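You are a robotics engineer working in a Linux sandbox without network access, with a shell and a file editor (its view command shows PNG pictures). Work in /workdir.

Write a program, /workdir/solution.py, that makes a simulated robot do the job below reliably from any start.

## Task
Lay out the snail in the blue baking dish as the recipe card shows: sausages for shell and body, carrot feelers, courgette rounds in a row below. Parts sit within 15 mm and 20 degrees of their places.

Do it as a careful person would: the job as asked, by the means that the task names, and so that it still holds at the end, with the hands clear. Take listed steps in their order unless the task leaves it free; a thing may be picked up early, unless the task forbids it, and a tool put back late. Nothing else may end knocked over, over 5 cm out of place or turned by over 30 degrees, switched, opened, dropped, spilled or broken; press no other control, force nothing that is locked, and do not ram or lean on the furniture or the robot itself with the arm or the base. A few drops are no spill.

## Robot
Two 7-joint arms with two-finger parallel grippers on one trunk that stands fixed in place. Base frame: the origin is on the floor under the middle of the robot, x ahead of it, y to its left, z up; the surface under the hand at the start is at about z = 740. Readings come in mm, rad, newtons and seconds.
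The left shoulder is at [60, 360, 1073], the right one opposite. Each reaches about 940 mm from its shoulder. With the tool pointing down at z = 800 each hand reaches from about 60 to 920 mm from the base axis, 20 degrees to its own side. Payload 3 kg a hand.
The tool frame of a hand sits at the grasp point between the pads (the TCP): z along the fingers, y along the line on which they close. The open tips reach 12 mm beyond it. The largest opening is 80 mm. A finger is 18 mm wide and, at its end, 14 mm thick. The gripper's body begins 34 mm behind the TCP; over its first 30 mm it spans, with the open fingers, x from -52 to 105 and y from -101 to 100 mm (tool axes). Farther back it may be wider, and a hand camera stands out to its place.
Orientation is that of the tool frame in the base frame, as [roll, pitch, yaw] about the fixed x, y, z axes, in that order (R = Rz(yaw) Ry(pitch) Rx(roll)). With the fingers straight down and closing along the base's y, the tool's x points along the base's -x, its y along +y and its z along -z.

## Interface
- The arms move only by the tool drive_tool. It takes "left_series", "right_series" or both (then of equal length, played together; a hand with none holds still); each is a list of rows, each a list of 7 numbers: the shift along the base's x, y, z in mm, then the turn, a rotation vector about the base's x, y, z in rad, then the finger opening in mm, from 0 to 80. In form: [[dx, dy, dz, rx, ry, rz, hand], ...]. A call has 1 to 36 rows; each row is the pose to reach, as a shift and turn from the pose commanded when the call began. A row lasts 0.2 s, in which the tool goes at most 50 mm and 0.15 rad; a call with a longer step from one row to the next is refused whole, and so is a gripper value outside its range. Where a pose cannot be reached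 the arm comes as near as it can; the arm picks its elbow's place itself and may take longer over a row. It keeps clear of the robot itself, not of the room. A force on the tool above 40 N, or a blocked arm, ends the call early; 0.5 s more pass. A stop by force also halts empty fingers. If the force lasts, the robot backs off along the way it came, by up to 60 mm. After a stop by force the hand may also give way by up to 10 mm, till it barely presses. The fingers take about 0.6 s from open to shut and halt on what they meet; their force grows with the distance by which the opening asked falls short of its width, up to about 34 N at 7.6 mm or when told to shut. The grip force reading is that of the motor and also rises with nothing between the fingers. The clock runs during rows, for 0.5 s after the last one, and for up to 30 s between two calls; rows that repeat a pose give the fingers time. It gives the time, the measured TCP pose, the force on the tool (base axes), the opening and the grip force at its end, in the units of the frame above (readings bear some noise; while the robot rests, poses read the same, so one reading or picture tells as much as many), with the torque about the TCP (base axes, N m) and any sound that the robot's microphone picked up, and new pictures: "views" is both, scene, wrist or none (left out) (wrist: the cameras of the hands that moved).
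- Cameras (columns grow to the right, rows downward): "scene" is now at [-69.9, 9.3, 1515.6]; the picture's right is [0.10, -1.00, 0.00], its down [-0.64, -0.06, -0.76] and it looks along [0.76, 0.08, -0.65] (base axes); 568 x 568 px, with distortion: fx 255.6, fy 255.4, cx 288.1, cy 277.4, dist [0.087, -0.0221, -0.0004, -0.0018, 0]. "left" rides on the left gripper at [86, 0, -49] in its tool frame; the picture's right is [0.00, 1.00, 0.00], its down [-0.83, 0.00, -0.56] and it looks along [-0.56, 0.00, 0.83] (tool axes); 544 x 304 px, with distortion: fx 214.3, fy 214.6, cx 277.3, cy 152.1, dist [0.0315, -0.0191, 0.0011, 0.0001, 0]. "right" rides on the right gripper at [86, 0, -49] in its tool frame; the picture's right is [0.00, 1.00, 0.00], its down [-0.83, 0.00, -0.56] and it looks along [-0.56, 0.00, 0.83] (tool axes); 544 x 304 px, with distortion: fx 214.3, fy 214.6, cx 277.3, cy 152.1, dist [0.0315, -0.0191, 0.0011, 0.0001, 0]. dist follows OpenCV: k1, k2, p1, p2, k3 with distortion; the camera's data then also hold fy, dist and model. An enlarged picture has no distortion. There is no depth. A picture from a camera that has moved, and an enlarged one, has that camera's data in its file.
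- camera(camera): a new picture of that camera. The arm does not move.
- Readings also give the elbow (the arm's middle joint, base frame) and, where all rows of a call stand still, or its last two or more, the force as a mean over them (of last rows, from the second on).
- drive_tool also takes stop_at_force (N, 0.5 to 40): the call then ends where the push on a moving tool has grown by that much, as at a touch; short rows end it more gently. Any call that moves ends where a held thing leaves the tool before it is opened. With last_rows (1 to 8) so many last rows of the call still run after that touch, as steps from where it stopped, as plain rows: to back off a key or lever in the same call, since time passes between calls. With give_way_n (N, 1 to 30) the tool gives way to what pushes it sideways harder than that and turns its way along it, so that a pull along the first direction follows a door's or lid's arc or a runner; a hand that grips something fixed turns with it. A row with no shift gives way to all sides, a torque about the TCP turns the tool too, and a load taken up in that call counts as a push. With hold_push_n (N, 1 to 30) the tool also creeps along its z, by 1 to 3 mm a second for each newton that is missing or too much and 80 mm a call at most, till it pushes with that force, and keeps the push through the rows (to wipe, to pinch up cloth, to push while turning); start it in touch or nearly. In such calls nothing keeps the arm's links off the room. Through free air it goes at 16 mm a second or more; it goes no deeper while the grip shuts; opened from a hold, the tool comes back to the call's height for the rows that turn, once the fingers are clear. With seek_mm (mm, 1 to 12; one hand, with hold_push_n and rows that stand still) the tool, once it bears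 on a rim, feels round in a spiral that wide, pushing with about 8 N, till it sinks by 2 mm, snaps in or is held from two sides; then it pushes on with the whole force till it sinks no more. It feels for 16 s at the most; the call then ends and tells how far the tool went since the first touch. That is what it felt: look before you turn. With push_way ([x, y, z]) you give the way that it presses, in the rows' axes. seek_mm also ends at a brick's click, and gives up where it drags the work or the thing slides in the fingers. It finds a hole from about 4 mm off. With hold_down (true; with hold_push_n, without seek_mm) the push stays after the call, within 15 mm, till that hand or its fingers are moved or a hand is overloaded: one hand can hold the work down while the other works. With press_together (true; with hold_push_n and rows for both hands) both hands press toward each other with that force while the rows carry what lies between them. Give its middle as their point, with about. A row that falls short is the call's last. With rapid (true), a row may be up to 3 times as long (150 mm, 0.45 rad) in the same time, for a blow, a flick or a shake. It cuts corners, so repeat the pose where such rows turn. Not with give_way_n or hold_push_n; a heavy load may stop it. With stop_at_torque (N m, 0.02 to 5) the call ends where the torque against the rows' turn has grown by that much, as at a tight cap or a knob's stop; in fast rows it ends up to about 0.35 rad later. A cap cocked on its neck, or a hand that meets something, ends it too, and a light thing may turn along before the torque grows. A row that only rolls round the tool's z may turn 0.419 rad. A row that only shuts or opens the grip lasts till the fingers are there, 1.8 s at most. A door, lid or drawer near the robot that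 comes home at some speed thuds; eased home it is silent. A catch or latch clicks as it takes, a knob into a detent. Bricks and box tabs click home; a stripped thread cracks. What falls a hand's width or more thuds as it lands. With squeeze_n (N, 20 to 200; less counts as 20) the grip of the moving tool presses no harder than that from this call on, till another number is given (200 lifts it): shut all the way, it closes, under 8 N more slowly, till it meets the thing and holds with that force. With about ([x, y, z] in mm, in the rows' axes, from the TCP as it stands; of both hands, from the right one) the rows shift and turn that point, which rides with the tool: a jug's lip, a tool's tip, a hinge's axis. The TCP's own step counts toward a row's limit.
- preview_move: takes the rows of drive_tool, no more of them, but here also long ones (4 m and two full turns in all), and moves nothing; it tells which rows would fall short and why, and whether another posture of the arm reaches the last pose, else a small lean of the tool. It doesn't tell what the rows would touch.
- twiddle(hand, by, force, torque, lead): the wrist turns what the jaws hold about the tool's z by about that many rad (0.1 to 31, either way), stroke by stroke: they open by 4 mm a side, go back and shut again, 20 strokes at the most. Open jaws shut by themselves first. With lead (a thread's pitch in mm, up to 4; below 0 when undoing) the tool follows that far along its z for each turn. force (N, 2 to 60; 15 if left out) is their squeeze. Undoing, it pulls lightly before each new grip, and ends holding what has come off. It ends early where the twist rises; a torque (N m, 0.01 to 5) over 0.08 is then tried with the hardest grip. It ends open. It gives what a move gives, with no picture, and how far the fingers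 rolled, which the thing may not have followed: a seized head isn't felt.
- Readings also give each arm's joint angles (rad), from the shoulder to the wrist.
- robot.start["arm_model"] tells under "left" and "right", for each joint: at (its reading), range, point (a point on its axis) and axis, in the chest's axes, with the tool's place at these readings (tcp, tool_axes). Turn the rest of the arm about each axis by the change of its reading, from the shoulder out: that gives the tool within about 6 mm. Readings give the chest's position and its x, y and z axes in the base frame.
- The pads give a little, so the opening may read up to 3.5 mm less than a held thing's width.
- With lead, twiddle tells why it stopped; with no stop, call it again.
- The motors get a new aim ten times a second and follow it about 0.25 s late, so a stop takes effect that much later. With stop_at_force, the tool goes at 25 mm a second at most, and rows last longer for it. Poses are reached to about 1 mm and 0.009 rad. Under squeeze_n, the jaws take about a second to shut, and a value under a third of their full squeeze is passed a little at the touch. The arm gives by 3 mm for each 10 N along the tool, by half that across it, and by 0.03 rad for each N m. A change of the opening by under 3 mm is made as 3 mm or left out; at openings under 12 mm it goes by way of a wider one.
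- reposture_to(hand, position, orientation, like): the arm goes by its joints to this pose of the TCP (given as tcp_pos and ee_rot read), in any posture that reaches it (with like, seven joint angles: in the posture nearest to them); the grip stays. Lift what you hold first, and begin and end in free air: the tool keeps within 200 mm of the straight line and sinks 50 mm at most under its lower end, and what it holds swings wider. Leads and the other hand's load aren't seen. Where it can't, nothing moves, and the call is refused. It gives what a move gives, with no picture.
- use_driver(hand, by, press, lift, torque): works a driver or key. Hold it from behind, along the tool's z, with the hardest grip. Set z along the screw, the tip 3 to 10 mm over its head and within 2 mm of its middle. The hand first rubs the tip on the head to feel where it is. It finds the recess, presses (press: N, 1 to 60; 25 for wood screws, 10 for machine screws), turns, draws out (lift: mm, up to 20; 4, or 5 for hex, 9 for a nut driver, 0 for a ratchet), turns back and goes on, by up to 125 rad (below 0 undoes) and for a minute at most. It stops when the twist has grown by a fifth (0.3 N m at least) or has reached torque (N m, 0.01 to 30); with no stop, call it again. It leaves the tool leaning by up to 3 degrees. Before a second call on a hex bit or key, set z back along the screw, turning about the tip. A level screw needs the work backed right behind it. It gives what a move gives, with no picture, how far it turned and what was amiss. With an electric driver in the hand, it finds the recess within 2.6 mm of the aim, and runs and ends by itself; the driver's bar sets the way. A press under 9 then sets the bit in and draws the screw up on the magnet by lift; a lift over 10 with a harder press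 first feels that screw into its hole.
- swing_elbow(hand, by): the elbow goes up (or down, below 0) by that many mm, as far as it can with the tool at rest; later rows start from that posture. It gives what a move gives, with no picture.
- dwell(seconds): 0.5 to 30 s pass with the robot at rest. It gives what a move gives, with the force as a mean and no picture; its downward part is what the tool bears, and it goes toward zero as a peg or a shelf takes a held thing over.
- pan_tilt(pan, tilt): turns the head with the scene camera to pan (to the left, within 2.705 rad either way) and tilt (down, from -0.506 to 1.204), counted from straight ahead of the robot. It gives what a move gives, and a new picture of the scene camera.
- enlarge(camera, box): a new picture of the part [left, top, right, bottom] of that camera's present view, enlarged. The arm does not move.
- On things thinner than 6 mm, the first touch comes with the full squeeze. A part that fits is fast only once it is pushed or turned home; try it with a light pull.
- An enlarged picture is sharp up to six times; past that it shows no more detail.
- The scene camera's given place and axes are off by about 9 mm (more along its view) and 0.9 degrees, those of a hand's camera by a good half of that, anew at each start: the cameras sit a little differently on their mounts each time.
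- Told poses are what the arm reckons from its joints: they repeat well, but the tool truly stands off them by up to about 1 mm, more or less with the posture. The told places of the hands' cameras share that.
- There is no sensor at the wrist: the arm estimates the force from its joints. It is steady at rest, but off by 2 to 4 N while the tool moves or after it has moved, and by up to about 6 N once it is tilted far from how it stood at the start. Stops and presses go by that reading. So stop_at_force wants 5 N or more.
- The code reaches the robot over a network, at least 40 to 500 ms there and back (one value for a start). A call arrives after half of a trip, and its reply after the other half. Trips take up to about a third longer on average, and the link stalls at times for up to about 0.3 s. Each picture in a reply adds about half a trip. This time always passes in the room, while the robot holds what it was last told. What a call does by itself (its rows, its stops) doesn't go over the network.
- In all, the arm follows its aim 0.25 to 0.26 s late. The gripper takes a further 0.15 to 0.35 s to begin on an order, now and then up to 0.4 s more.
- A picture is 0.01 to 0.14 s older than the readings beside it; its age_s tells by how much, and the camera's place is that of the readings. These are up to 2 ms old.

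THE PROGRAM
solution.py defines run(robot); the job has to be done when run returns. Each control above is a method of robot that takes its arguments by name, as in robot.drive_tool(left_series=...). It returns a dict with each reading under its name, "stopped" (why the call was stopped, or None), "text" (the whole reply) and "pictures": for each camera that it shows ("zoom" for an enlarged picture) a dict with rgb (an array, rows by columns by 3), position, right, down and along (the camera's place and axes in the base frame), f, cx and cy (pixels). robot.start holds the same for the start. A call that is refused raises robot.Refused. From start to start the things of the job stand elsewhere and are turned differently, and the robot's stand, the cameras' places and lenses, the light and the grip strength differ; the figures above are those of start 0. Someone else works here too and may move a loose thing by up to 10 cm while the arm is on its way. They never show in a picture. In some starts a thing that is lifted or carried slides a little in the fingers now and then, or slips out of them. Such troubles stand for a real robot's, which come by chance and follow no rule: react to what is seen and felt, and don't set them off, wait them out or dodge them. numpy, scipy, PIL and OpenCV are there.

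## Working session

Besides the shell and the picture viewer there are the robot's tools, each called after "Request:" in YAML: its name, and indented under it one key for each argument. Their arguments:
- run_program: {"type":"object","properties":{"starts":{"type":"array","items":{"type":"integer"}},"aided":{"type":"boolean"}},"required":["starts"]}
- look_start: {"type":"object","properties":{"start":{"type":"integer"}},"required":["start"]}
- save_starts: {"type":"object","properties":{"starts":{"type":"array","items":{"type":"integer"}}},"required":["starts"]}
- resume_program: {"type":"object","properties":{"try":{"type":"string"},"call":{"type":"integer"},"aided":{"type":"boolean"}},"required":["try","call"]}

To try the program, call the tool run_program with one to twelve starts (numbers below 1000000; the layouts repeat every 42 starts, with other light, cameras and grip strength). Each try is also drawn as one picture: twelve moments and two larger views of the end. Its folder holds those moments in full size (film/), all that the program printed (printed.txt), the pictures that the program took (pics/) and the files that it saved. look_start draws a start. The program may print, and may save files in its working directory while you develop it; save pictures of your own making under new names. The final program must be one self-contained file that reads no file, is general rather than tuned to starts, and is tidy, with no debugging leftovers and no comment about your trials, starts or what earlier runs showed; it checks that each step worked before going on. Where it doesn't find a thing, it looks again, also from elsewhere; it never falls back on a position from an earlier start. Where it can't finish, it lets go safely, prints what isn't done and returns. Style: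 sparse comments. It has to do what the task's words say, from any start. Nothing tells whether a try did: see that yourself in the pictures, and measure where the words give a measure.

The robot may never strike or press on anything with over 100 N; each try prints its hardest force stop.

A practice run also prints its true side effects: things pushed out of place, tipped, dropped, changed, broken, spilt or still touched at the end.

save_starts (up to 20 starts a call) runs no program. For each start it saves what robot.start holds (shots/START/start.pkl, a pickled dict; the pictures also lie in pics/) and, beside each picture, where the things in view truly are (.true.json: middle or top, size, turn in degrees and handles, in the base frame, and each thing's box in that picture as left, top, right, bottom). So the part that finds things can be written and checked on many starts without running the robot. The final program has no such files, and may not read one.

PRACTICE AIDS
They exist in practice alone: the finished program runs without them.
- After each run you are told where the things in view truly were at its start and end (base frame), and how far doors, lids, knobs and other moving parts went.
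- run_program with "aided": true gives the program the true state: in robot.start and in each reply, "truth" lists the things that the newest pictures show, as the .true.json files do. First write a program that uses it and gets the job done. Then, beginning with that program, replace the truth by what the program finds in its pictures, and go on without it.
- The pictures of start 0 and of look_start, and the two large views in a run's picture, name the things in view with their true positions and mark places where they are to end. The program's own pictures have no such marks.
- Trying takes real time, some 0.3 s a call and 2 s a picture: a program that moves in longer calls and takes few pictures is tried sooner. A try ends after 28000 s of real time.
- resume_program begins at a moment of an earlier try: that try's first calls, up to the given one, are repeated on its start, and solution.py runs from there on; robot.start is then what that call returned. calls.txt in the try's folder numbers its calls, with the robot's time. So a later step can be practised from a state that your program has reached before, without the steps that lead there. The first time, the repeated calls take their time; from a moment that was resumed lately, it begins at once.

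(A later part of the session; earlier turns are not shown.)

```bash
cd /workdir && cat src/e_job.py
```

```text
# ---------------------------------------------------------------- the job

# Where a hand looks from: ahead of, outward of and above the board's middle; the tool's turn and lean.
SURVEY = [(-60, 20, 184, 1.2, 0), (-70, 60, 254, 0.3, 0), (-30, 130, 254, -1.3, 0), (-200, 290, 214, 0, -0.2),
          (-10, 330, 184, 0, 0), (-50, 420, 184, -1.3, 0), (80, 370, 184, -2.8, 0.25)]
SLOTS = [slot for step in RECIPE for slot in step]


class Job:
    def __init__(self, robot):
        self.robot, self.world, self.dish_moved = robot, None, False
        self.arms = [Arm(robot, "left", 1), Arm(robot, "right", -1)]
        self.laid, self.tries, self.last, self.troubles = {}, dict.fromkeys(SLOTS, 0), None, 0

    def attempt(self, step, *arguments):
        """Do a step; if it goes wrong, say so and give False."""
        try:
            step(*arguments)
            return True
        except (Mishap, self.robot.Refused) as trouble:
            print(f"Trouble: {trouble}.")
            self.troubles += 1
            return False

    def park(self, arm):
        if arm.at(arm.rest, DOWN):
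            return
        if self.world:
            arm.travel(self.world, arm.rest, DOWN)
        elif arm.move((arm.rest, DOWN)):
            raise Mishap(f"the {arm.name} hand can't move aside")

    def use(self, arm):
        self.park(self.arms[arm is self.arms[0]])
        if arm.tangled and not arm.load:
            debug("   untangle", arm.name)
            arm.untangle(self.world)

    def nearest_arm(self, p):
        return min(self.arms, key=lambda arm: norm(arm.shoulder - p))

    # ------------------------------------------------------------ looking

    def find_dish(self):
        for arm in self.arms:
            self.park(arm)
        for pan, tilt in ((None, None), (0.0, 0.8), (0.3, 0.65), (-0.3, 0.65), (0.0, 0.5)):
            reply = self.robot.camera(camera="scene") if pan is None else self.robot.pan_tilt(pan=pan, tilt=tilt)
            place = spot_dish(View(reply["pictures"]["scene"], Camera()))
            if place:
                return place
        raise Mishap("the blue dish isn't in sight")

    def look_over(self, arm, stations, twist=0.0):
        self.use(arm)
        return [arm.look(self.world, self.world.board.world(np.array([ahead, arm.side * outward, above])), turn + twist, lean)
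                for ahead, outward, above, turn, lean in stations]

    def survey(self, stations=SURVEY, twist=0.0):
        first, second = sorted(self.arms, key=lambda arm: arm.at(arm.rest, DOWN))
        return self.look_over(first, stations, twist) + self.look_over(second, stations, twist)

    def begin(self):
        self.world = world = World(*self.find_dish())
        views = self.survey()
        calibrate(world, views)
        if agreement(world, world.dish, views)[0] < 0.6:
            raise Mishap("the dish isn't where it seemed to be")
        detect(world, views)
        refine(world, views)

    def follow_dish(self):
        """Find the dish anew; what lies in it has gone with it."""
        world, old = self.world, self.world.dish
        x, y, yaw = self.find_dish()
        world.dish = old.moved((x, y, old.p[2]), rot_z(yaw))
        views = self.survey(SURVEY[:3])
        adjust(world, [world.dish], views, (30, 20, 12, 8, 5, 3, 2), sliding)
        for part in world.others():
            if rect_distance(old.local(part.p), *Dish.size) < 0:
                part.p, part.R = world.dish.world(old.local(part.p)), world.dish.R @ old.R.T @ part.R
                part.views = []
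        review(world, views)
        self.dish_moved = False

    def look_round(self, p, twist):
        arm = self.nearest_arm(p)
        self.use(arm)
        return [arm.look(self.world, np.array([p[0], p[1], z]), turn - twist)
                for z, turn in ((880, 0.9), (930, -0.3), (880, -1.5))]

    def locate(self):
        """Find what is missing: first round the place where it was, then everywhere."""
        if self.dish_moved:
            self.follow_dish()
        for part in self.world.parts:
            if not part.known and part.searches < 3:
                if part.p.any():
                    review(self.world, self.look_round(part.p, 0.3 * part.searches))
                if not part.known:
                    twist = (-0.4, 0.4, -0.8)[part.searches]
                    for other in self.world.parts:
                        other.searches += 1
                    review(self.world, self.survey(twist=twist))
        for part in self.world.others():
            part.searches = 0

    def check_dish(self, arm):
        """Where the hand's view casts doubt on the dish's place, look from higher up."""
        if not dish_stands(self.world, [arm.view]) and not contents_stand(self.world, arm.view):
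            debug("   dish in doubt")
            pose = arm.aim_p, arm.aim_R
            self.confirm_dish(self.look_over(arm, SURVEY[:2]))
            arm.travel(self.world, *pose, look=True)

    def confirm_dish(self, views):
        self.dish_moved = not dish_stands(self.world, views)
        if self.dish_moved:
            raise Mishap("the dish has moved")

    def check_parts(self, view):
        """Track the parts in a new view; whether all of them lie as they were thought to."""
        still = True
        for part in self.world.others():
            before = part.moved(part.p, part.R)
            part.known = track(self.world, part, [view])
            shift, turn = part.offset(before)
            if not part.known or shift > 2.5: debug(f"   track {part.kind} {before.p} known {part.known} {shift:.1f} {turn:.2f}")
            still &= part.known and shift < 4 and turn < 0.12
        return still

    # ------------------------------------------------------------ handling

    def approach(self, arm, part, p, R, opening):
        """Hover, look once more, and go down to the pose by feel; gives the shift that the look called for."""
        self.use(arm)
        arm.grip, before = float(np.clip(opening, 0, 80)), part.moved(part.p, part.R)
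        arm.travel(self.world, p - HOVER * R[:, 2], R, look=True)
        self.check_dish(arm)
        if not self.check_parts(arm.view):
            raise Mishap("something has moved")
        shift = part.world(before.local(p)) - p
        if abs(arm.opening - arm.grip) > 2:
            arm.set_grip(arm.grip)
        hover = p + shift - HOVER * R[:, 2], R
        if arm.move(hover, (p + shift, R), stop_at_force=8) and norm(arm.p - p - shift) > 3:
            debug("   stop at", arm.p, "for", p + shift)
            arm.move(hover)
            part.known = False
            raise Mishap(f"the fingers met something above the {part.kind}")
        return shift

    def withdraw(self, arm):
        back = arm.aim_p - 32 * arm.aim_R[:, 2]
        if arm.move((back, arm.aim_R), (back + 40 * UP, arm.aim_R), look=True):
            arm.see()

    def pick(self, arm, part, grasp):
        self.approach(arm, part, grasp.p, grasp.R, grasp.opening)
        arm.set_grip(0)
        if abs(grasp.width - arm.opening - 2) > 2: debug(f"   opening {arm.opening:.1f} for {grasp.width:.1f}")
        if not 0.6 * grasp.width - 1 < arm.opening < grasp.width + 4 + 20 * abs(grasp.skew):
            arm.set_grip(grasp.opening)
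            self.withdraw(arm)
            part.known = False
            raise Mishap(f"the fingers didn't shut on the {part.kind}")
        arm.load, arm.hold, part.views = part, grasp[None], []
        arm.hold.cost = np.zeros(1)

    def reach(self, arm, options):
        """The grasps that this arm can get to."""
        options = options[:]
        hover = carried(HAND_POINTS, options.p - HOVER * options.R[..., 2], options.R)
        options.cost = (options.cost + arm_cost(arm, options.p, options.R) + 0.3 * arm.at(arm.rest, DOWN)
                        + cramp(self.world.card_distance(hover).min(-1), 12, 4, 7)
                        + 0.04 * abs(arm.angles(options.p, options.R)[1] - arm.angles(arm.p, arm.R)[1]))
        return options.best()

    def plan(self, part, goal, skews=(0.0,)):
        """Ways to move the part, cheapest first: cost, arm, grasp, and whether it goes straight to the goal."""
        plans, every = [], grasps(self.world, part, skews)
        for arm in self.arms:
            options = self.reach(arm, every)
            if not options:
                continue
            direct = goal and layings(self.world, arm, part, goal, options[options.skew == 0], disc(6, 3), 300)
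            if direct:
                plans.append((direct.cost[0], arm, direct[0], True))
            options.cost = options.cost + relay_cost(part, options) + 2.5 + 3 * part.relays
            options = options.best()
            if options:
                plans.append((options.cost[0], arm, options[0], False))
        return sorted(plans, key=lambda plan: plan[0])

    def relay(self, arm, goal):
        """Where to set the held part down in the open, best placed for going on to the goal."""
        world, part = self.world, arm.load
        options = relays(world, arm, part, arm.hold, self.nearest_arm(goal.p) if goal else arm, goal)
        if not options:
            raise Mishap(f"there is no room for the {part.kind}")
        if goal:
            options = options.distinct(options.to_R[:, :2, 0] * 1.5, options.to_p[:, :2] / 90)[:6]
            pose = part.p, part.R
            for k in range(len(options)):
                self.release_at(part, options.to_p[k], options.to_R[k], arm.hold)
                options.cost[k] += min([plan[0] for plan in self.plan(part, goal) if plan[3]] + [30])
            part.p, part.R = pose
            debug("   relay costs", options.cost)
        return options.best()[0]

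    def release_at(self, part, p, R, hold):
        part.p, part.R = p + R @ hold.held_p[0], R @ hold.held_R[0]
        part.face_up()
        adopt(part, laid_flat(self.world, part))

    def carry(self, arm, goal, direct):
        """Lay the held part at the goal, or else in the open."""
        world, part, hold = self.world, arm.load, arm.hold
        aims = direct and layings(world, arm, part, goal, hold, disc(8, 2), 50)
        aim = aims[0] if aims else self.relay(arm, goal)
        arm.travel(world, aim.to_p + HOVER * UP, aim.to_R, look=True)
        if not self.dish_moved:
            self.check_dish(arm)
        part.p, part.R = arm.p + arm.R @ hold.held_p[0], arm.R @ hold.held_R[0]
        seen = part.relays < 3 and fit_held(world, part, arm.view)
        _d = (part.p - arm.p) @ arm.R - hold.held_p[0], np.degrees(rotvec(arm.R.T @ part.R @ hold.held_R[0].T))
        if norm(_d[0]) > 1 or norm(_d[1]) > 2: debug(f"   held {seen} {agreement(world, part, [arm.view])[0]:.2f}", *_d, arm.opening)
        if arm.opening < 4:
            raise Mishap(f"the {part.kind} has slipped out")
        hold.held_p, hold.held_R = ((part.p - arm.p) @ arm.R)[None], (arm.R.T @ part.R)[None]
        gap = RELEASE if aims else WIDE_RELEASE
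        if aims:
            aims = layings(world, arm, part, goal, hold, disc(8, 2), 50)
            if aims:
                aim = aims[0]
                if aim.cost > 1.5: debug(f"   aim cost {aim.cost:.1f} shift", aim.to_p + aim.to_R @ aim.held_p - goal.p)
            elif norm(rotvec(hold.held_R[0] @ aim.held_R.T)) > 0.26 or norm(hold.held_p[0] - aim.held_p) > 5:
                part.relays += 1
                return self.carry(arm, goal, False)
        R = aim.to_R
        p = resting(world, part.shape, aim.to_p, R, hold.held_p[0], hold.held_R[0], aim.width + gap)[0]
        if norm(p + HOVER * UP - arm.p) > 15 or norm(rotvec(R @ arm.R.T)) > 0.15:
            arm.travel(world, p + HOVER * UP, R)
        stop = arm.move((p + HOVER * UP, R), (p - 1.0 * UP, R), stop_at_force=6)
        if stop and (abs(arm.p[2] - p[2]) > 1.5 or "as much as" not in stop): debug("   set-down stop", arm.p - p, stop[:75] if "as much as" not in stop else "")
        if stop and (arm.p[2] > p[2] + 9 or arm.opening < 4):
            raise Mishap(f"the {part.kind} didn't come down")
        self.let_go(arm, gap)
        self.check_parts(arm.view)

    def let_go(self, arm, gap):
        self.release_at(arm.load, arm.p, arm.R, arm.hold)
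        arm.load, width = None, min(arm.hold.width[0], arm.opening + 3.5)
        arm.set_grip(max(width, arm.opening + 1) + gap)
        self.withdraw(arm)

    def drag(self, arm, part, drag):
        shift = self.approach(arm, part, drag.p + 6 * UP, drag.R, drag.opening)
        arm.move((drag.p + shift - 3 * UP, drag.R), stop_at_force=5)
        places, frames = dragged(part, drag, np.r_[np.zeros(4), np.linspace(0, 1, 24)])
        arm.follow(places + arm.aim_p - places[0], frames, hold_push_n=7, push_way=[0, 0, -1])
        arm.move((arm.p + 15 * UP, arm.R))
        self.withdraw(arm)
        part.p, part.R, part.known = part.p + drag.shift, rot_z(drag.turn) @ part.R, False

    def shift(self, parts, goal):
        """Bring one of the parts to the goal or nearer to that end; with no goal, out of the way."""
        best = None
        for part in parts:
            plans = self.plan(part, goal)
            if plans and (not best or plans[0][0] < best[0] - 1):
                best = *plans[0], part
            if best and best[0] < 2:
                break
        part = self.last = best[4] if best else parts[0]
        if not best or best[0] > 9 or part.misses > 1:
            arm = self.nearest_arm(part.p)
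            now = freeing_cost(self.world, arm, part)
            drag = part.flat and now > 7 - 3 * part.misses and best_drag(self.world, arm, part, now + 2 * part.misses)
            if drag:
                debug(f"  drag {part.kind} {part.p} {np.degrees(part.yaw):.0f} now {now:.1f} cost {drag.cost:.1f} by {drag.shift} {np.degrees(drag.turn):.0f}")
                part.misses = 0
                return self.drag(arm, part, drag)
            plans = self.plan(part, goal, SKEWS)
            if not plans:
                return self.make_room(part, goal)
            best = *plans[0], part
        cost, arm, grasp, direct, part = best
        debug(f"  {arm.name} takes {part.kind} {part.p} tilt {np.degrees(part.tilt):.0f} cost {cost:.1f} direct {direct} lean {np.degrees(np.arccos(-grasp.R[2, 2])):.0f}")
        doubtful = part.tilt > 0.3 and (part.shape.rocks or part.tilt > 1.1)
        part.misses += 1
        self.pick(arm, part, grasp)
        part.misses, part.relays = 0, part.relays + (not direct)
        self.carry(arm, goal, direct)
        part.known &= not doubtful

    def make_room(self, part, goal):
        """Take a neighbour away from a part that can't be gripped."""
        skin = part.world(part.shape.skin)
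        crowd = [other for other in self.world.others(part)
                 if other not in self.laid.values() and other.distance(skin).min() < 30]
        if not goal or not crowd:
            part.known = False
            raise Mishap(f"the {part.kind} can't be gripped")
        self.shift(crowd, None)

    def recover(self):
        """Get the hands empty and off the work."""
        for arm in self.arms:
            for _ in range(3):
                if not arm.load:
                    break
                arm.set_grip(0)
                if arm.opening < 4:
                    self.release_at(arm.load, arm.p, arm.R, arm.hold)
                    arm.load.known, arm.load = False, None
                    break
                if arm.tangled:
                    self.attempt(arm.untangle, self.world)
                if self.dish_moved:
                    self.attempt(self.follow_dish)
                self.attempt(self.carry, arm, None, False)
            if arm.load:
                arm.move((np.array([*arm.p[:2], TABLE_Z]), arm.R), stop_at_force=6)
                part = arm.load
                self.let_go(arm, WIDE_RELEASE)
                part.known = False
            if arm.tangled and self.world:
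                self.attempt(arm.untangle, self.world)

    # ------------------------------------------------------------ the recipe

    def in_place(self, part, slot, strict=False):
        shift, turn = part.offset(self.world.goal(slot))
        return part.known and part.tilt < 0.2 and shift < (9 if strict else 12.5) and turn < np.radians(11 if strict else 16)

    def advance(self, slot):
        """Take one step toward filling the slot, unless it is filled or no part is left for it."""
        self.locate()
        world, goal = self.world, self.world.goal(slot)
        strict = not self.laid.pop(slot, None) and self.tries[slot] < 4
        free = [part for part in world.others() if part not in self.laid.values()]
        parts = sorted((part for part in free if part.kind == goal.kind), key=lambda part: norm(part.p - goal.p))
        begun = [part for part in parts if norm(part.p - goal.p) < 30] or [part for part in parts if part is self.last]
        parts = begun[:1] or parts[:3]
        if parts and self.in_place(parts[0], slot, strict):
            self.laid[slot] = parts[0]
        elif parts:
            if self.tries[slot] > 0: debug(f"{slot} try {self.tries[slot] + 1}")
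            skin = goal.world(goal.shape.skin)
            blockers = [part for part in free if part is not parts[0] and part.distance(skin).min() < 14]
            self.shift(blockers or parts, None if blockers else goal)

    def fill(self, slot):
        while self.tries[slot] < 14 and self.troubles < 40:
            if not self.attempt(self.advance, slot):
                self.recover()
            if slot in self.laid or all(part.kind != slot[0] or part.searches >= 3 or part in self.laid.values()
                                        for part in self.world.parts):
                return
            self.tries[slot] += 1

    def missing(self, slots=SLOTS):
        return [slot for slot in slots if slot not in self.laid or not self.in_place(self.laid[slot], slot)]

    def inspect(self):
        views = self.survey(SURVEY[:3])
        self.confirm_dish(views)
        adjust(self.world, [self.world.dish], views, (8, 5, 3, 2), sliding)
        for part in self.laid.values():
            chosen = best_views(part, views, least=0.4)
            if len(chosen) > 1:
                found, quality = fit(self.world, part, chosen, (6, 4, 3, 2), part)
                adopt(part, found)
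                part.known = quality > 0.55
        self.locate()

    def work(self):
        for _ in range(3):
            if self.attempt(self.begin):
                break
            self.recover()
        else:
            return
        slots = []
        for step in RECIPE:
            slots += step
            for _ in range(3):
                for slot in slots + step:
                    self.fill(slot)
                if self.attempt(self.inspect) and not self.missing(slots):
                    break
                debug("inspection:", self.missing(slots))
                self.recover()
                for part in self.world.parts:
                    part.searches = min(part.searches, 2)


def run(robot):
    job = Job(robot)
    try:
        job.work()
    finally:
        job.recover()
        for arm in job.arms:
            job.attempt(job.park, arm)
    debug("END", " ".join(f"{slot[0][:2]}:{part.offset(job.world.goal(slot))[0]:.0f}/{np.degrees(part.offset(job.world.goal(slot))[1]):.0f}" for slot, part in job.laid.items()), "DISH", job.world.dish.p[0], job.world.dish.p[1], job.world.dish.yaw)
    for kind, right, above, _ in job.missing():
        print(f"Not done: the {kind} {right:.0f} mm right of and {above:.0f} mm above the dish's middle.")
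    if not job.missing():
        print("The snail is laid out.")
```

```bash
cd /workdir && cat src/c_arm.py src/d_plan.py
```

```text
# ---------------------------------------------------------------- arms

class Mishap(Exception):
    """A step went wrong; the job looks again and retries."""


def tool_frame(yaw, lean=(0, 0, 0)):
    return rot(lean) @ rot_z(yaw) @ DOWN


def carried(points, p, R):
    """Points of the tool frame, in the base frame for each of the tool's poses."""
    return points @ inverse(R) + p[..., None, :]


class Arm:
    def __init__(self, robot, name, side):
        self.robot, self.name, self.side, self.camera = robot, name, side, Camera()
        self.shoulder = np.array(robot.start["chest position"]) + (60, 360 * side, 0)
        self.rest = np.array([590.0, 560.0 * side, 1010.0])
        self.load, self.hold, self.view, self.tangled = None, None, None, False
        self.read(robot.start)
        self.aim_p, self.aim_R, self.grip = self.p, self.R, 80.0

    def read(self, reply):
        self.p = np.array(reply[self.name + "_tcp_pos"], float)
        self.R = Rotation.from_euler("xyz", reply[self.name + "_ee_rot"]).as_matrix()
        self.opening, self.squeeze = float(reply[self.name + "_opening"]), float(reply[self.name + "_gripper_force"])
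        self.tangled |= abs(reply[self.name + "_joint angles"][2]) > 1.5

    def angles(self, p, R):
        """The tool's lean, its yaw, and how far that is from the middle of the wrist's range."""
        lean, way = swing(-UP, R[..., 2]), p - self.shoulder
        level = rot(-lean) @ R
        middle = np.arctan2(way[..., 1], way[..., 0]) - 0.98 * self.side
        twist = wrap(np.arctan2(-level[..., 1, 0], -level[..., 0, 0]) - middle)
        return lean, middle + twist, twist

    def slack(self, p, R):
        """How far a pose is inside the limits of the arm's stretch and of the wrist's roll."""
        way = p - 207 * R[..., 2] - self.shoulder
        stretch = np.hypot(dot(way, R[..., 2]), norm(np.cross(way, R[..., 2])) - 88)
        return np.minimum(719.4 - stretch, 150 * (2.58 - abs(self.angles(p, R)[2])))

    def path(self, *poses):
        """Rows, as places and orientations, on straight lines from the first pose through the others."""
        keys = [np.r_[p, np.hstack(self.angles(p, R)[:2])] for p, R in poses]
        rows = [keys[0][None]]
        for a, b in zip(keys, keys[1:]):
            count = max(norm(b[:3] - a[:3]) / 34, (norm(b[3:6] - a[3:6]) + abs(b[6] - a[6])) / 0.11)
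            rows.append(np.linspace(a, b, int(count + 0.99) + 1)[1:])
        rows = np.vstack(rows)
        return rows[:, :3], tool_frame(rows[:, 6], rows[:, 3:6])

    def follow(self, places, frames, look=False, **options):
        """Drive through the rows; gives the reason of an early stop, or None."""
        rows = list(zip(places, frames))
        gripping = not self.load and abs(self.opening - self.grip) > 3 and len(rows) > 1
        rows = rows[1:] + rows[-1:] * max(1, gripping * (7 - len(rows)))
        while rows:
            base_p = self.aim_p + 0.3 * (self.p - self.aim_p)
            base_R = rot(0.3 * rotvec(self.R @ self.aim_R.T)) @ self.aim_R
            series = []
            while rows and len(series) < 36 and not (series and norm(np.array(series[-1][3:6])) > 2.3):
                self.aim_p, self.aim_R = rows.pop(0)
                series.append(np.r_[self.aim_p - base_p, rotvec(self.aim_R @ base_R.T), self.grip].tolist())
            views = "wrist" if look and not rows else "none"
            reply = self.robot.drive_tool(**{self.name + "_series": series}, views=views, **options)
            self.read(reply)
            if reply["stopped"] or not self.at(self.aim_p, self.aim_R):
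                self.aim_p, self.aim_R = self.p, self.R
                self.tangled |= not reply["stopped"]
                return reply["stopped"] or "it fell short"
        if look:
            self.see(reply)
        return None

    def see(self, reply=None):
        if self.name not in (reply or {}).get("pictures", {}):
            reply = self.robot.camera(camera=self.name)
        self.view = View(reply["pictures"][self.name], self.camera, (self.p, self.R, self.opening))
        return self.view

    def move(self, *poses, **options):
        return self.follow(*self.path((self.aim_p, self.aim_R), *poses), **options)

        self.grip = float(np.clip(opening, 0, 80))
        for _ in range(3):
            before = self.opening
            self.move(squeeze_n=20)
            holding = not self.grip and self.squeeze > 8
            if holding or abs(self.opening - self.grip) < 2 or abs(self.opening - before) < 0.5:
                break

    def at(self, p, R):
        return norm(self.p - p) < 7 and norm(rotvec(self.R @ R.T)) < 0.07

    def outline(self):
        """Points on the hand and on what it holds, in the tool frame."""
        load = [carried(self.load.shape.skin, self.hold.held_p[0], self.hold.held_R[0])] if self.load else []
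        return np.vstack([HAND_POINTS, finger_points(max(self.grip, self.opening)), *load])

    def travel(self, world, p, R, look=False):
        """Go to the pose above the dish's rim and clear of the card."""
        outline, routes = self.outline(), []

        def lifted(places, frames):
            lowest = carried(outline, places, frames)[..., 2].min(-1)
            return places + np.multiply.outer(np.maximum(RIM_Z + 12 - lowest, 0), UP), frames

        start, end = lifted(self.aim_p, self.aim_R), lifted(p, R)
        for pull in (0, 40, 90, 150, 220):
            vias = [(q - (pull, 0, 0), frame) for q, frame in (start, end)]
            legs = self.path((self.aim_p, self.aim_R), start), lifted(*self.path(start, *vias, end)), self.path(end, (p, R))
            places, frames = (np.concatenate([leg[k][i > 0:] for i, leg in enumerate(legs)]) for k in (0, 1))
            room = world.card_distance(carried(outline, places, frames)).min(-1)
            margin = min(room.min() - min(room[0], room[-1], 20), self.slack(places, frames)[1:].min(initial=0))
            routes.append((min(margin, -1), places, frames))
            if margin >= -1:
                break
        stop = self.follow(*max(routes, key=lambda route: route[0])[1:], look=look)
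        if stop:
            raise Mishap(f"the {self.name} hand didn't get there: {stop}")

    def untangle(self, world):
        """Rise, and take up the first posture again at the place of rest."""
        try:
            self.travel(world, self.rest, DOWN)
        except Mishap:
            self.move((np.array([*self.p[:2], self.rest[2]]), self.R))
        with contextlib.suppress(self.robot.Refused):
            self.read(self.robot.reposture_to(hand=self.name, position=self.rest.tolist(), orientation=[np.pi, 0, np.pi],
                                              like=list(self.robot.start[self.name + "_joint angles"])))
        self.aim_p, self.aim_R, self.tangled = self.p, self.R, False

    def look(self, world, p, turn=0.0, lean=0.0):
        """A view from that place or a nearer one; turn and outward lean count from the way from the shoulder."""
        way = unit((p - self.shoulder) * (1, 1, 0))
        R = tool_frame(np.arctan2(way[1], way[0]) + self.side * np.clip(turn, -3.2, 1.3), lean * np.cross(way, UP))
        for p in p - np.arange(0, norm((p - self.shoulder)[:2]) - 340, 10)[:, None] * way:
            if self.slack(p, R) > 15 and world.card_distance(carried(self.outline(), p, R)).min() > 20:
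                break
        self.travel(world, p, R, look=True)
        return self.view


# ---------------------------------------------------------------- planning

BARRED = 1e3
RELEASE, WIDE_RELEASE, HOVER = 4.0, 14.0, 50.0
SKEWS = np.radians([-42, -21, 0, 21, 42])


class Options:
    """Candidates, as named arrays of one length."""

    def __init__(self, **fields):
        vars(self).update(fields)

    def __len__(self):
        return self.cost.size

    def __getitem__(self, index):
        return Options(**{name: value[index] for name, value in vars(self).items()})

    def best(self, count=None):
        order = np.argsort(self.cost, kind="stable")
        return self[order[self.cost[order] < BARRED][:count]]

    def distinct(self, *keys):
        """The first candidate of each group whose keys round to the same numbers."""
        return self[np.sort(np.unique(np.column_stack(keys).round() + 0.0, axis=0, return_index=True)[1])]


def product(*lists):
    return [grid.ravel() for grid in np.meshgrid(*lists, indexing="ij")]


def cramp(room, comfort, least, scale):
    """A cost that grows as the room falls under what is comfortable, and bars less than the least."""
    return (np.maximum(comfort - room, 0) / scale) ** 2 + 3 * BARRED * (room < least)


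def headroom(world, points):
    return (points[..., 2] - world.level(points)).min(-1)


def finger_cost(world, p, R, opening, skip, least=1.2):
    points = carried(finger_points(opening), p, R)
    return (cramp(world.distance(points + 3 * UP, skip).min(-1), 5.0, least, 2.0)
            + cramp(headroom(world, points), 1.8, 0.6, 1.5))


def hand_cost(world, p, R, skip=None):
    return cramp(world.distance(carried(HAND_POINTS, p, R), skip).min(-1), 12, 4, 7)


def arm_cost(arm, p, R):
    return cramp(arm.slack(p, R), 25, 5, 18) + 2.5 * np.arccos(np.minimum(-R[..., 2, 2], 1)) ** 2


def grasps(world, part, skews=(0.0,), quick=False):
    """Tool poses that grip the part, with its pose in the tool frame (held_p, held_R) once the pads have squared it."""
    centre, along, cost = part.shape.grips()
    i, roll, skew, pitch = product(np.arange(len(cost)), np.radians([0] if quick else [0, -6, 6, -12, 12]), skews,
                                   np.radians(np.arange(-42, 43, 7)))
    centre, along, cost = centre[i], along[i], cost[i] + 8 * roll ** 2 + 3 * abs(skew) + 6 * skew ** 2
    squared, pivot = rot_z(skew) @ part.R, part.world(centre)
    tangent, face = turned(squared, along), turned(squared, np.cross(UP, along))
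    y = turned(rot(roll[:, None] * tangent), unit(np.cross(UP, tangent)))
    z = turned(rot(pitch[:, None] * y), unit(y * y[:, 2:] - UP))
    R = np.stack([np.cross(y, z), y, z], -1)
    low, high = part.shape.extent(centre, along, turned(inverse(squared), y))
    first, last = part.shape.extent(centre, np.where(skew[:, None], R[..., 0], tangent) @ part.R, y @ part.R)
    width, spread, middle = high - low, last - first, pivot + (first + last)[:, None] / 2 * y
    place = middle - (low + high)[:, None] / 2 * y - turned(squared, centre)
    tube = isinstance(part.shape, Tube)
    settling = swing(facing(face, y), y) * (not tube)
    jammed = (width > 26) | (world.distance(carried(part.shape.skin[::3], place + 2 * UP, squared), part).min(-1) < -2)
    cost = cost + 8 * norm(settling) ** 2 + BARRED * (norm(settling) > np.where(width < 25, 0.8, 0.3))
    cost = cost + BARRED * ((spread > 64) | (jammed & (skew != 0)))

    i = np.flatnonzero(cost < BARRED)
    depth, gap = product([4.5, 1.5], [4.5]) if quick else product([6.5, 4.5, 3, 1.5, 0, -1.5], [7, 4.5, 2.5])
    p = middle[i, None] + (depth - TIP)[:, None] * z[i, None]
    opening, slant = spread[i, None] + 2 * gap, abs(dot(z, tangent))[i, None]
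    bite = depth * np.sqrt(1 - slant ** 2) + 5 * slant if tube else depth + 2.5 + 0 * slant
    cost = (cost[i, None] + cramp(bite, 6.5, 1, 3.2) + cramp(gap, 7, 0, 4)
            + finger_cost(world, p, R[i, None], opening, part))
    pick = np.arange(len(i)), cost.argmin(1)
    found = Options(p=p[pick], R=R[i], opening=opening[pick], cost=cost[pick], width=width[i], along=along[i],
                    skew=skew[i], held_p=place[i] - p[pick], held_R=(rot(settling) @ squared)[i]).best()
    found = found[np.tile(np.arange(len(found)), 2)]
    found.R[:len(found) // 2] *= (-1, -1, 1)
    found.cost = found.cost + hand_cost(world, found.p, found.R)
    found.held_p, found.held_R = turned(inverse(found.R), found.held_p), inverse(found.R) @ found.held_R
    return found.best()


def resting(world, shape, p, R, held_p, held_R, opening):
    """The tool's places lifted or lowered till the part, or else a fingertip, is down; and the fall that is left."""
    part = headroom(world, carried(shape.skin[::2], p + turned(R, held_p), R @ held_R))
    down = np.minimum(part, headroom(world, carried(finger_points(opening), p, R)) - 1.0)
    return p - down[..., None] * UP, part - down


def layings(world, arm, part, goal, options, shifts, count):
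    """The best tool poses (to_p, to_R) that lay the part at the goal, shifted a little where room is short."""
    i, turn = product(np.arange(len(options)), np.arange(0, 6.28, PERIOD.get(part.kind, 7)))
    options = options[i]
    options.to_R = rot_z(turn) @ goal.R @ inverse(options.held_R)
    options.to_p = goal.p - turned(options.to_R, options.held_p)
    options.cost = options.cost + arm_cost(arm, options.to_p, options.to_R)
    options = options.best()
    options = options.distinct(options.to_R.reshape(-1, 9) * 14, (options.to_p - goal.p) / 2)[:count]
    options.to_p, fall = resting(world, part.shape, options.to_p, options.to_R, options.held_p, options.held_R,
                                 options.width + RELEASE)
    options.cost = options.cost + cramp(-fall, -1, -7, 3) + hand_cost(world, options.to_p, options.to_R, part)
    options = options.best()
    skin = goal.world(part.shape.skin) + shifts[:, None]
    room = world.part_distance(skin, part).min(-1)
    cost = (finger_cost(world, options.to_p[:, None] + shifts, options.to_R[:, None], options.width[:, None] + RELEASE,
                        part, -1.5) + (norm(shifts) / 4.5) ** 2 + cramp(room, 3.5, -0.5, 2))
    options.to_p, options.cost = options.to_p + shifts[cost.argmin(1)], options.cost + cost.min(1)
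    return options.best()


def disc(radius, step):
    x, y = product(*[np.arange(-radius, radius + 0.1, step)] * 2)
    points = np.stack([x, y, 0 * x], -1)
    return points[norm(points) < radius + step / 2]


def levelled(options, share):
    """Tool orientations at yaw 0 that close level and level the part by that share; and the cost of the rest."""
    tangent = turned(options.held_R, options.along)
    pitch = wrap(2 * np.arctan2(tangent[:, 2], tangent[:, 0])) / 2
    return DOWN @ rot(np.outer(share * pitch, (0, 1, 0))), 3 * (1 - share) * abs(pitch)


def relay_cost(part, options):
    """What it adds to a grasp's cost to set the part down on an open surface."""
    costs = []
    for share in (1.0, 0.5):
        R, cost = levelled(options, share)
        bottom = carried(part.shape.skin[::2], turned(R, options.held_p), R @ options.held_R)[..., 2].min(-1)
        hand, finger = ((points @ inverse(R))[..., 2].min(-1) - bottom for points in (HAND_POINTS, finger_points(20)))
        costs.append(cost + cramp(hand, 14, 6, 7) + cramp(finger, 0, -6, 3) + 1.5 * np.arccos(-R[:, 2, 2]) ** 2)
    return np.minimum(*costs)


def relays(world, arm, part, grasp, taker, goal):
    """Tool poses that set the held part down in the open, where the taker's arm gets it easily."""
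    x, y = product(np.arange(-140, 141, 20), np.arange(-400, 401, 20))
    spots = world.board.world(np.stack([x, y, 0 * x], -1))
    spots[:, 2] = world.level(spots) + part.shape.half_height
    spots = spots[world.distance(spots + 60 * UP) > 25]
    askew = grasp.held_R[0, 1, 2]
    tipping = (0.42 if part.kind == "round" else 0.32) * np.sign(askew) * (abs(askew) > 0.4)  # so that it falls flat
    i, yaw, share, roll = product(np.arange(len(spots)), np.arange(12) * np.pi / 6, [1.0, 0.5, 0.0], list({0, tipping}))
    options, opening = grasp[np.zeros(len(i), int)], grasp.width + WIDE_RELEASE
    R, slanting = levelled(options, share)
    R = options.to_R = rot_z(yaw) @ rot(np.outer(roll, (1, 0, 0))) @ R
    p = options.to_p = spots[i] - turned(R, options.held_p)
    slots = np.array([world.goal(slot).p for step in RECIPE for slot in step])
    options.cost = (arm_cost(arm, p, R) + cramp(-norm((spots - taker.shoulder)[:, :2]), -740, -np.inf, 35)[i]
                    + cramp(world.part_distance(spots, part), 55, 12, 30)[i] + 0.002 * norm(p - arm.p)
                    + cramp(norm(spots[:, None] - slots).min(1), 50 if goal else 90, 0, 50 if goal else 30)[i]
                    + 0.1 * norm(rotvec(R @ arm.R.T)) + slanting + 25 * (roll != tipping))
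    options = options.best(3000)
    options.to_p, fall = resting(world, part.shape, options.to_p, options.to_R, options.held_p, options.held_R, opening)
    p, R = options.to_p, options.to_R
    skin = carried(part.shape.skin[::2], p + turned(R, options.held_p), R @ options.held_R)
    edge = -rect_distance(world.board.local(skin), *world.board.shape.size).max(-1)
    wall = abs(rect_distance(world.dish.local(skin), *Dish.size)).min(-1) - 4
    room = np.minimum.reduce([world.part_distance(skin, part).min(-1), wall - 6, edge + 12])
    options.cost = (options.cost + cramp(room, 28, 4, 12) + BARRED * (edge < 0) + cramp(-fall, -1, -12, 3)
                    + hand_cost(world, p, R, part) + finger_cost(world, p, R, opening, part))
    return options.best()


def dragged(part, options, share):
    """The tool's poses once that share of the drags is done."""
    turn = rot_z(share * options.turn)
    return part.p + np.multiply.outer(share, options.shift) + turned(turn, options.p - part.p), turn @ options.R


def drags(world, arm, part):
    """Ways to slide a flat part by a shift and a turn, under both fingertips; the tool starts at p, R."""
    shifts, shares = disc(70, 10), np.linspace(0, 1, 7)
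    i, turn = product(np.arange(len(shifts)), [0] if part.kind == "round" else np.radians(np.arange(-48, 49, 8)))
    skin = carried(part.shape.skin[::2] @ part.R.T, part.p + shares[:, None, None] * shifts[i],
                   rot_z(np.outer(shares, turn)))
    room = world.distance(skin + 3 * UP, part).min(-1)
    outside = rect_distance(world.board.local(skin), *world.board.shape.size).min(-1)
    free = (room.min(0) > np.minimum(room[0], 2) - 1) & (outside[-1] < np.maximum(outside[0], 50))
    free &= (world.level(skin[-1]) == world.level(part.p)).all(-1)

    pairs = part.world(part.shape.drag_points())
    move, k, pitch, flip = product(np.flatnonzero(free), np.arange(len(pairs)),
                                   [0, -0.25, 0.25, -0.45, 0.45, -0.6, 0.6, -0.72, 0.72], [1, -1])
    span = flip[:, None] * (pairs[k, 1] - pairs[k, 0])
    R = tool_frame(np.arctan2(-span[:, 0], span[:, 1]), pitch[:, None] * unit(span))
    p = pairs[k].mean(1) - TIP * R[..., 2] + 9 * np.sign(R[:, 2, :1].round(2)) * R[..., 0]
    options = Options(p=p, R=R, opening=norm(span) - 14, shift=shifts[i[move]], turn=turn[move], move=move)
    options.cost = 1 + norm(options.shift) / 80 + abs(options.turn) / 1.5
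    for cost in (lambda p, R: arm_cost(arm, p, R), lambda p, R: hand_cost(world, p, R, part),
                 lambda p, R: cramp(world.distance(carried(finger_points(options.opening), p, R), part).min(-1), 3, 0.5, 2)):
        if options:
            options.cost = options.cost + 0.5 * np.max([cost(*dragged(part, options, s)) for s in shares[::2]], 0)
            options = options.best()
    return options.distinct(options.move) if options else options


def freeing_cost(world, arm, part, quick=False):
    """The cost of taking the part up and setting it down in the open."""
    options = grasps(world, part, SKEWS, quick)
    options.cost = options.cost + arm_cost(arm, options.p, options.R)
    options = options.best()
    return (options.cost + relay_cost(part, options)).min() if options else BARRED


def best_drag(world, arm, part, limit):
    """The drag after which the part is easiest to take, if that costs less than the limit in all."""
    best, pose = None, (part.p, part.R)
    for drag in drags(world, arm, part):
        if drag.cost < limit - 1:
            part.p, part.R = pose[0] + drag.shift, rot_z(drag.turn) @ pose[1]
            cost = drag.cost + freeing_cost(world, arm, part, quick=True)
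            if cost < limit:
                best, limit = drag, cost
    part.p, part.R = pose
    return best
```

Request:
resume_program:
  try: "021_start49"
  call: 162

```text
start 49: the program ran to its end; ended at 1020 s after 151 calls; force stops 0; side effects: none; picture: runs/023_start49/film.png
truly, at the start (base frame, mm): tight curled sausage middle [530.0, 510.0, 752.0], turned 69.0 degrees; horseshoe sausage middle [775.0, 444.0, 761.0], turned -160.0 degrees; short curved sausage middle [651.0, 516.0, 761.0], turned 136.0 degrees; short curved sausage middle [730.0, 561.0, 761.0], turned -102.0 degrees; long curved sausage middle [908.0, 494.0, 749.0], turned -88.0 degrees; long curved sausage middle [515.0, 404.0, 749.0], turned -111.0 degrees; straight sausage middle [577.0, -204.0, 761.0], turned -109.0 degrees; straight sausage middle [863.0, -251.0, 761.0], turned 1.0 degrees; carrot stick middle [850.0, -72.0, 758.0], turned -90.0 degrees; carrot stick middle [897.0, -92.0, 756.0], turned 164.0 degrees; courgette round middle [785.0, -75.0, 759.0], turned -90.0 degrees; courgette round middle [791.0, -173.0, 759.0], turned 62.0 degrees; courgette round middle [705.0, -141.0, 759.0], turned 81.0 degrees; courgette round middle [781.0, -268.0, 755.0], turned -105.0 degrees; courgette round middle [543.0, 108.0, 756.0], turned -88.0 degrees; courgette round middle [514.0, -24.0, 747.0], turned 2.0 degrees
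truly, at the end (base frame, mm): tight curled sausage middle [755.0, 189.0, 767.0], turned 180.0 degrees; horseshoe sausage middle [740.0, 232.0, 767.0], turned -3.0 degrees; short curved sausage middle [797.0, 170.0, 767.0], turned -134.0 degrees; short curved sausage middle [714.0, 169.0, 767.0], turned 136.0 degrees; long curved sausage middle [688.0, 255.0, 767.0], turned 46.0 degrees; long curved sausage middle [788.0, 258.0, 767.0], turned -45.0 degrees; straight sausage middle [667.0, 157.0, 767.0], turned -90.0 degrees; straight sausage middle [708.0, 84.0, 767.0], turned -22.0 degrees; carrot stick middle [793.0, 83.0, 764.0], turned -162.0 degrees; carrot stick middle [781.0, 30.0, 764.0], turned -40.0 degrees; courgette round middle [621.0, 173.0, 765.0], turned -46.0 degrees; courgette round middle [623.0, 270.0, 765.0], turned -124.0 degrees; courgette round middle [625.0, 218.0, 765.0], turned -43.0 degrees; courgette round middle [624.0, 319.0, 765.0], turned -79.0 degrees; courgette round middle [627.0, 69.0, 765.0], turned -143.0 degrees; courgette round middle [626.0, 119.0, 765.0], turned 143.0 degrees
The snail is laid out.
```

```bash
cd /workdir && cat runs/023_start49/debug.txt | cut -c1-200; cat runs/023_start49/printed.txt | tail
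```

```text
[26]   drag long [906.9 493.6 749. ] -88 now 1000.0 cost 3.7 by [20. 30.  0.] 32
[36] ('long', -85.2, -27.5, 135) try 2
[36]   left takes long [928.4 521.7 749. ] tilt 0 cost 9.8 direct False lean 35
[39]    relay costs [2.4 2.4 2.4 2.5 2.5 2.5]
[43]    track long [801.1 467.9 761. ] known True 2.8 0.03
[43] ('long', -85.2, -27.5, 135) try 3
[43]   left takes long [802.3 465.4 761. ] tilt 0 cost 1.1 direct True lean 0
[51]   left takes short [651.4 515.3 761. ] tilt 0 cost 2.6 direct False lean 0
[54]    relay costs [3.2 3.3 3.3 3.3 3.3 3.3]
[58] ('short', -4.4, 69.8, -45) try 2
[58]   left takes short [658.7 507.5 761. ] tilt 0 cost 3.2 direct True lean 0
[62]    aim cost 2.6 shift [ 6. -2. -0.]
[65]   left takes short [729.3 560.3 761. ] tilt 0 cost 2.5 direct False lean 0
[68]    relay costs [2.7 2.7 2.7 2.7 2.7 2.8]
[72] ('short', -4.4, -0.5, -135) try 2
[72]   left takes short [720.  526.6 761. ] tilt 0 cost 2.6 direct True lean 0
[77]    aim cost 2.3 shift [-6. -2. -0.]
[87]   left takes straight [ 576.8 -205.5  761. ] tilt 0 cost 0.4 direct True lean 0
[95]   right takes straight [ 863.3 -252.4  761. ] tilt 0 cost 0.7 direct True lean 14
[103]   right takes carrot [850.6 -73.2 758.5] tilt 0 cost 9.1 direct False lean 15
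[106]    relay costs [1.1 1.2 1.4 1.2 1.2 1.2]
[108]    set-down stop [-0.3  0.8  2. ] 
[110] ('carrot', 86.0, 71.6, 108) try 2
[110]   left takes carrot [639.6 -93.3 758.5] tilt 0 cost 0.5 direct True lean 7
[112]    dish in doubt
[121]   right takes carrot [898.2 -93.5 755.7] tilt 22 cost 9.6 direct False lean 24
[127]    relay costs [3.1 3.1 2.6 2.7 3.2 2.6]
[131]    track carrot [792.3  82.7 764.5] known True 2.6 0.00
[131] ('carrot', 137.3, 61.5, 50) try 2
[131]   left takes carrot [701.7  27.6 764.5] tilt 0 cost 0.5 direct True lean 7
[151] END ro:1/0 ro:3/0 ro:2/0 ro:5/0 ro:1/0 ro:1/0 ro:1/0 ho:3/3 ti:5/1 lo:6/0 lo:4/1 sh:8/1 sh:7/1 st:1/0 st:1/0 ca:2/0 ca:3/0 DISH 720.2637563288077 168.78859889715707 0.0018812218460447963
[151] !! The snail is laid out.
[151] real 693 s, cpu 66 s
The snail is laid out.
```

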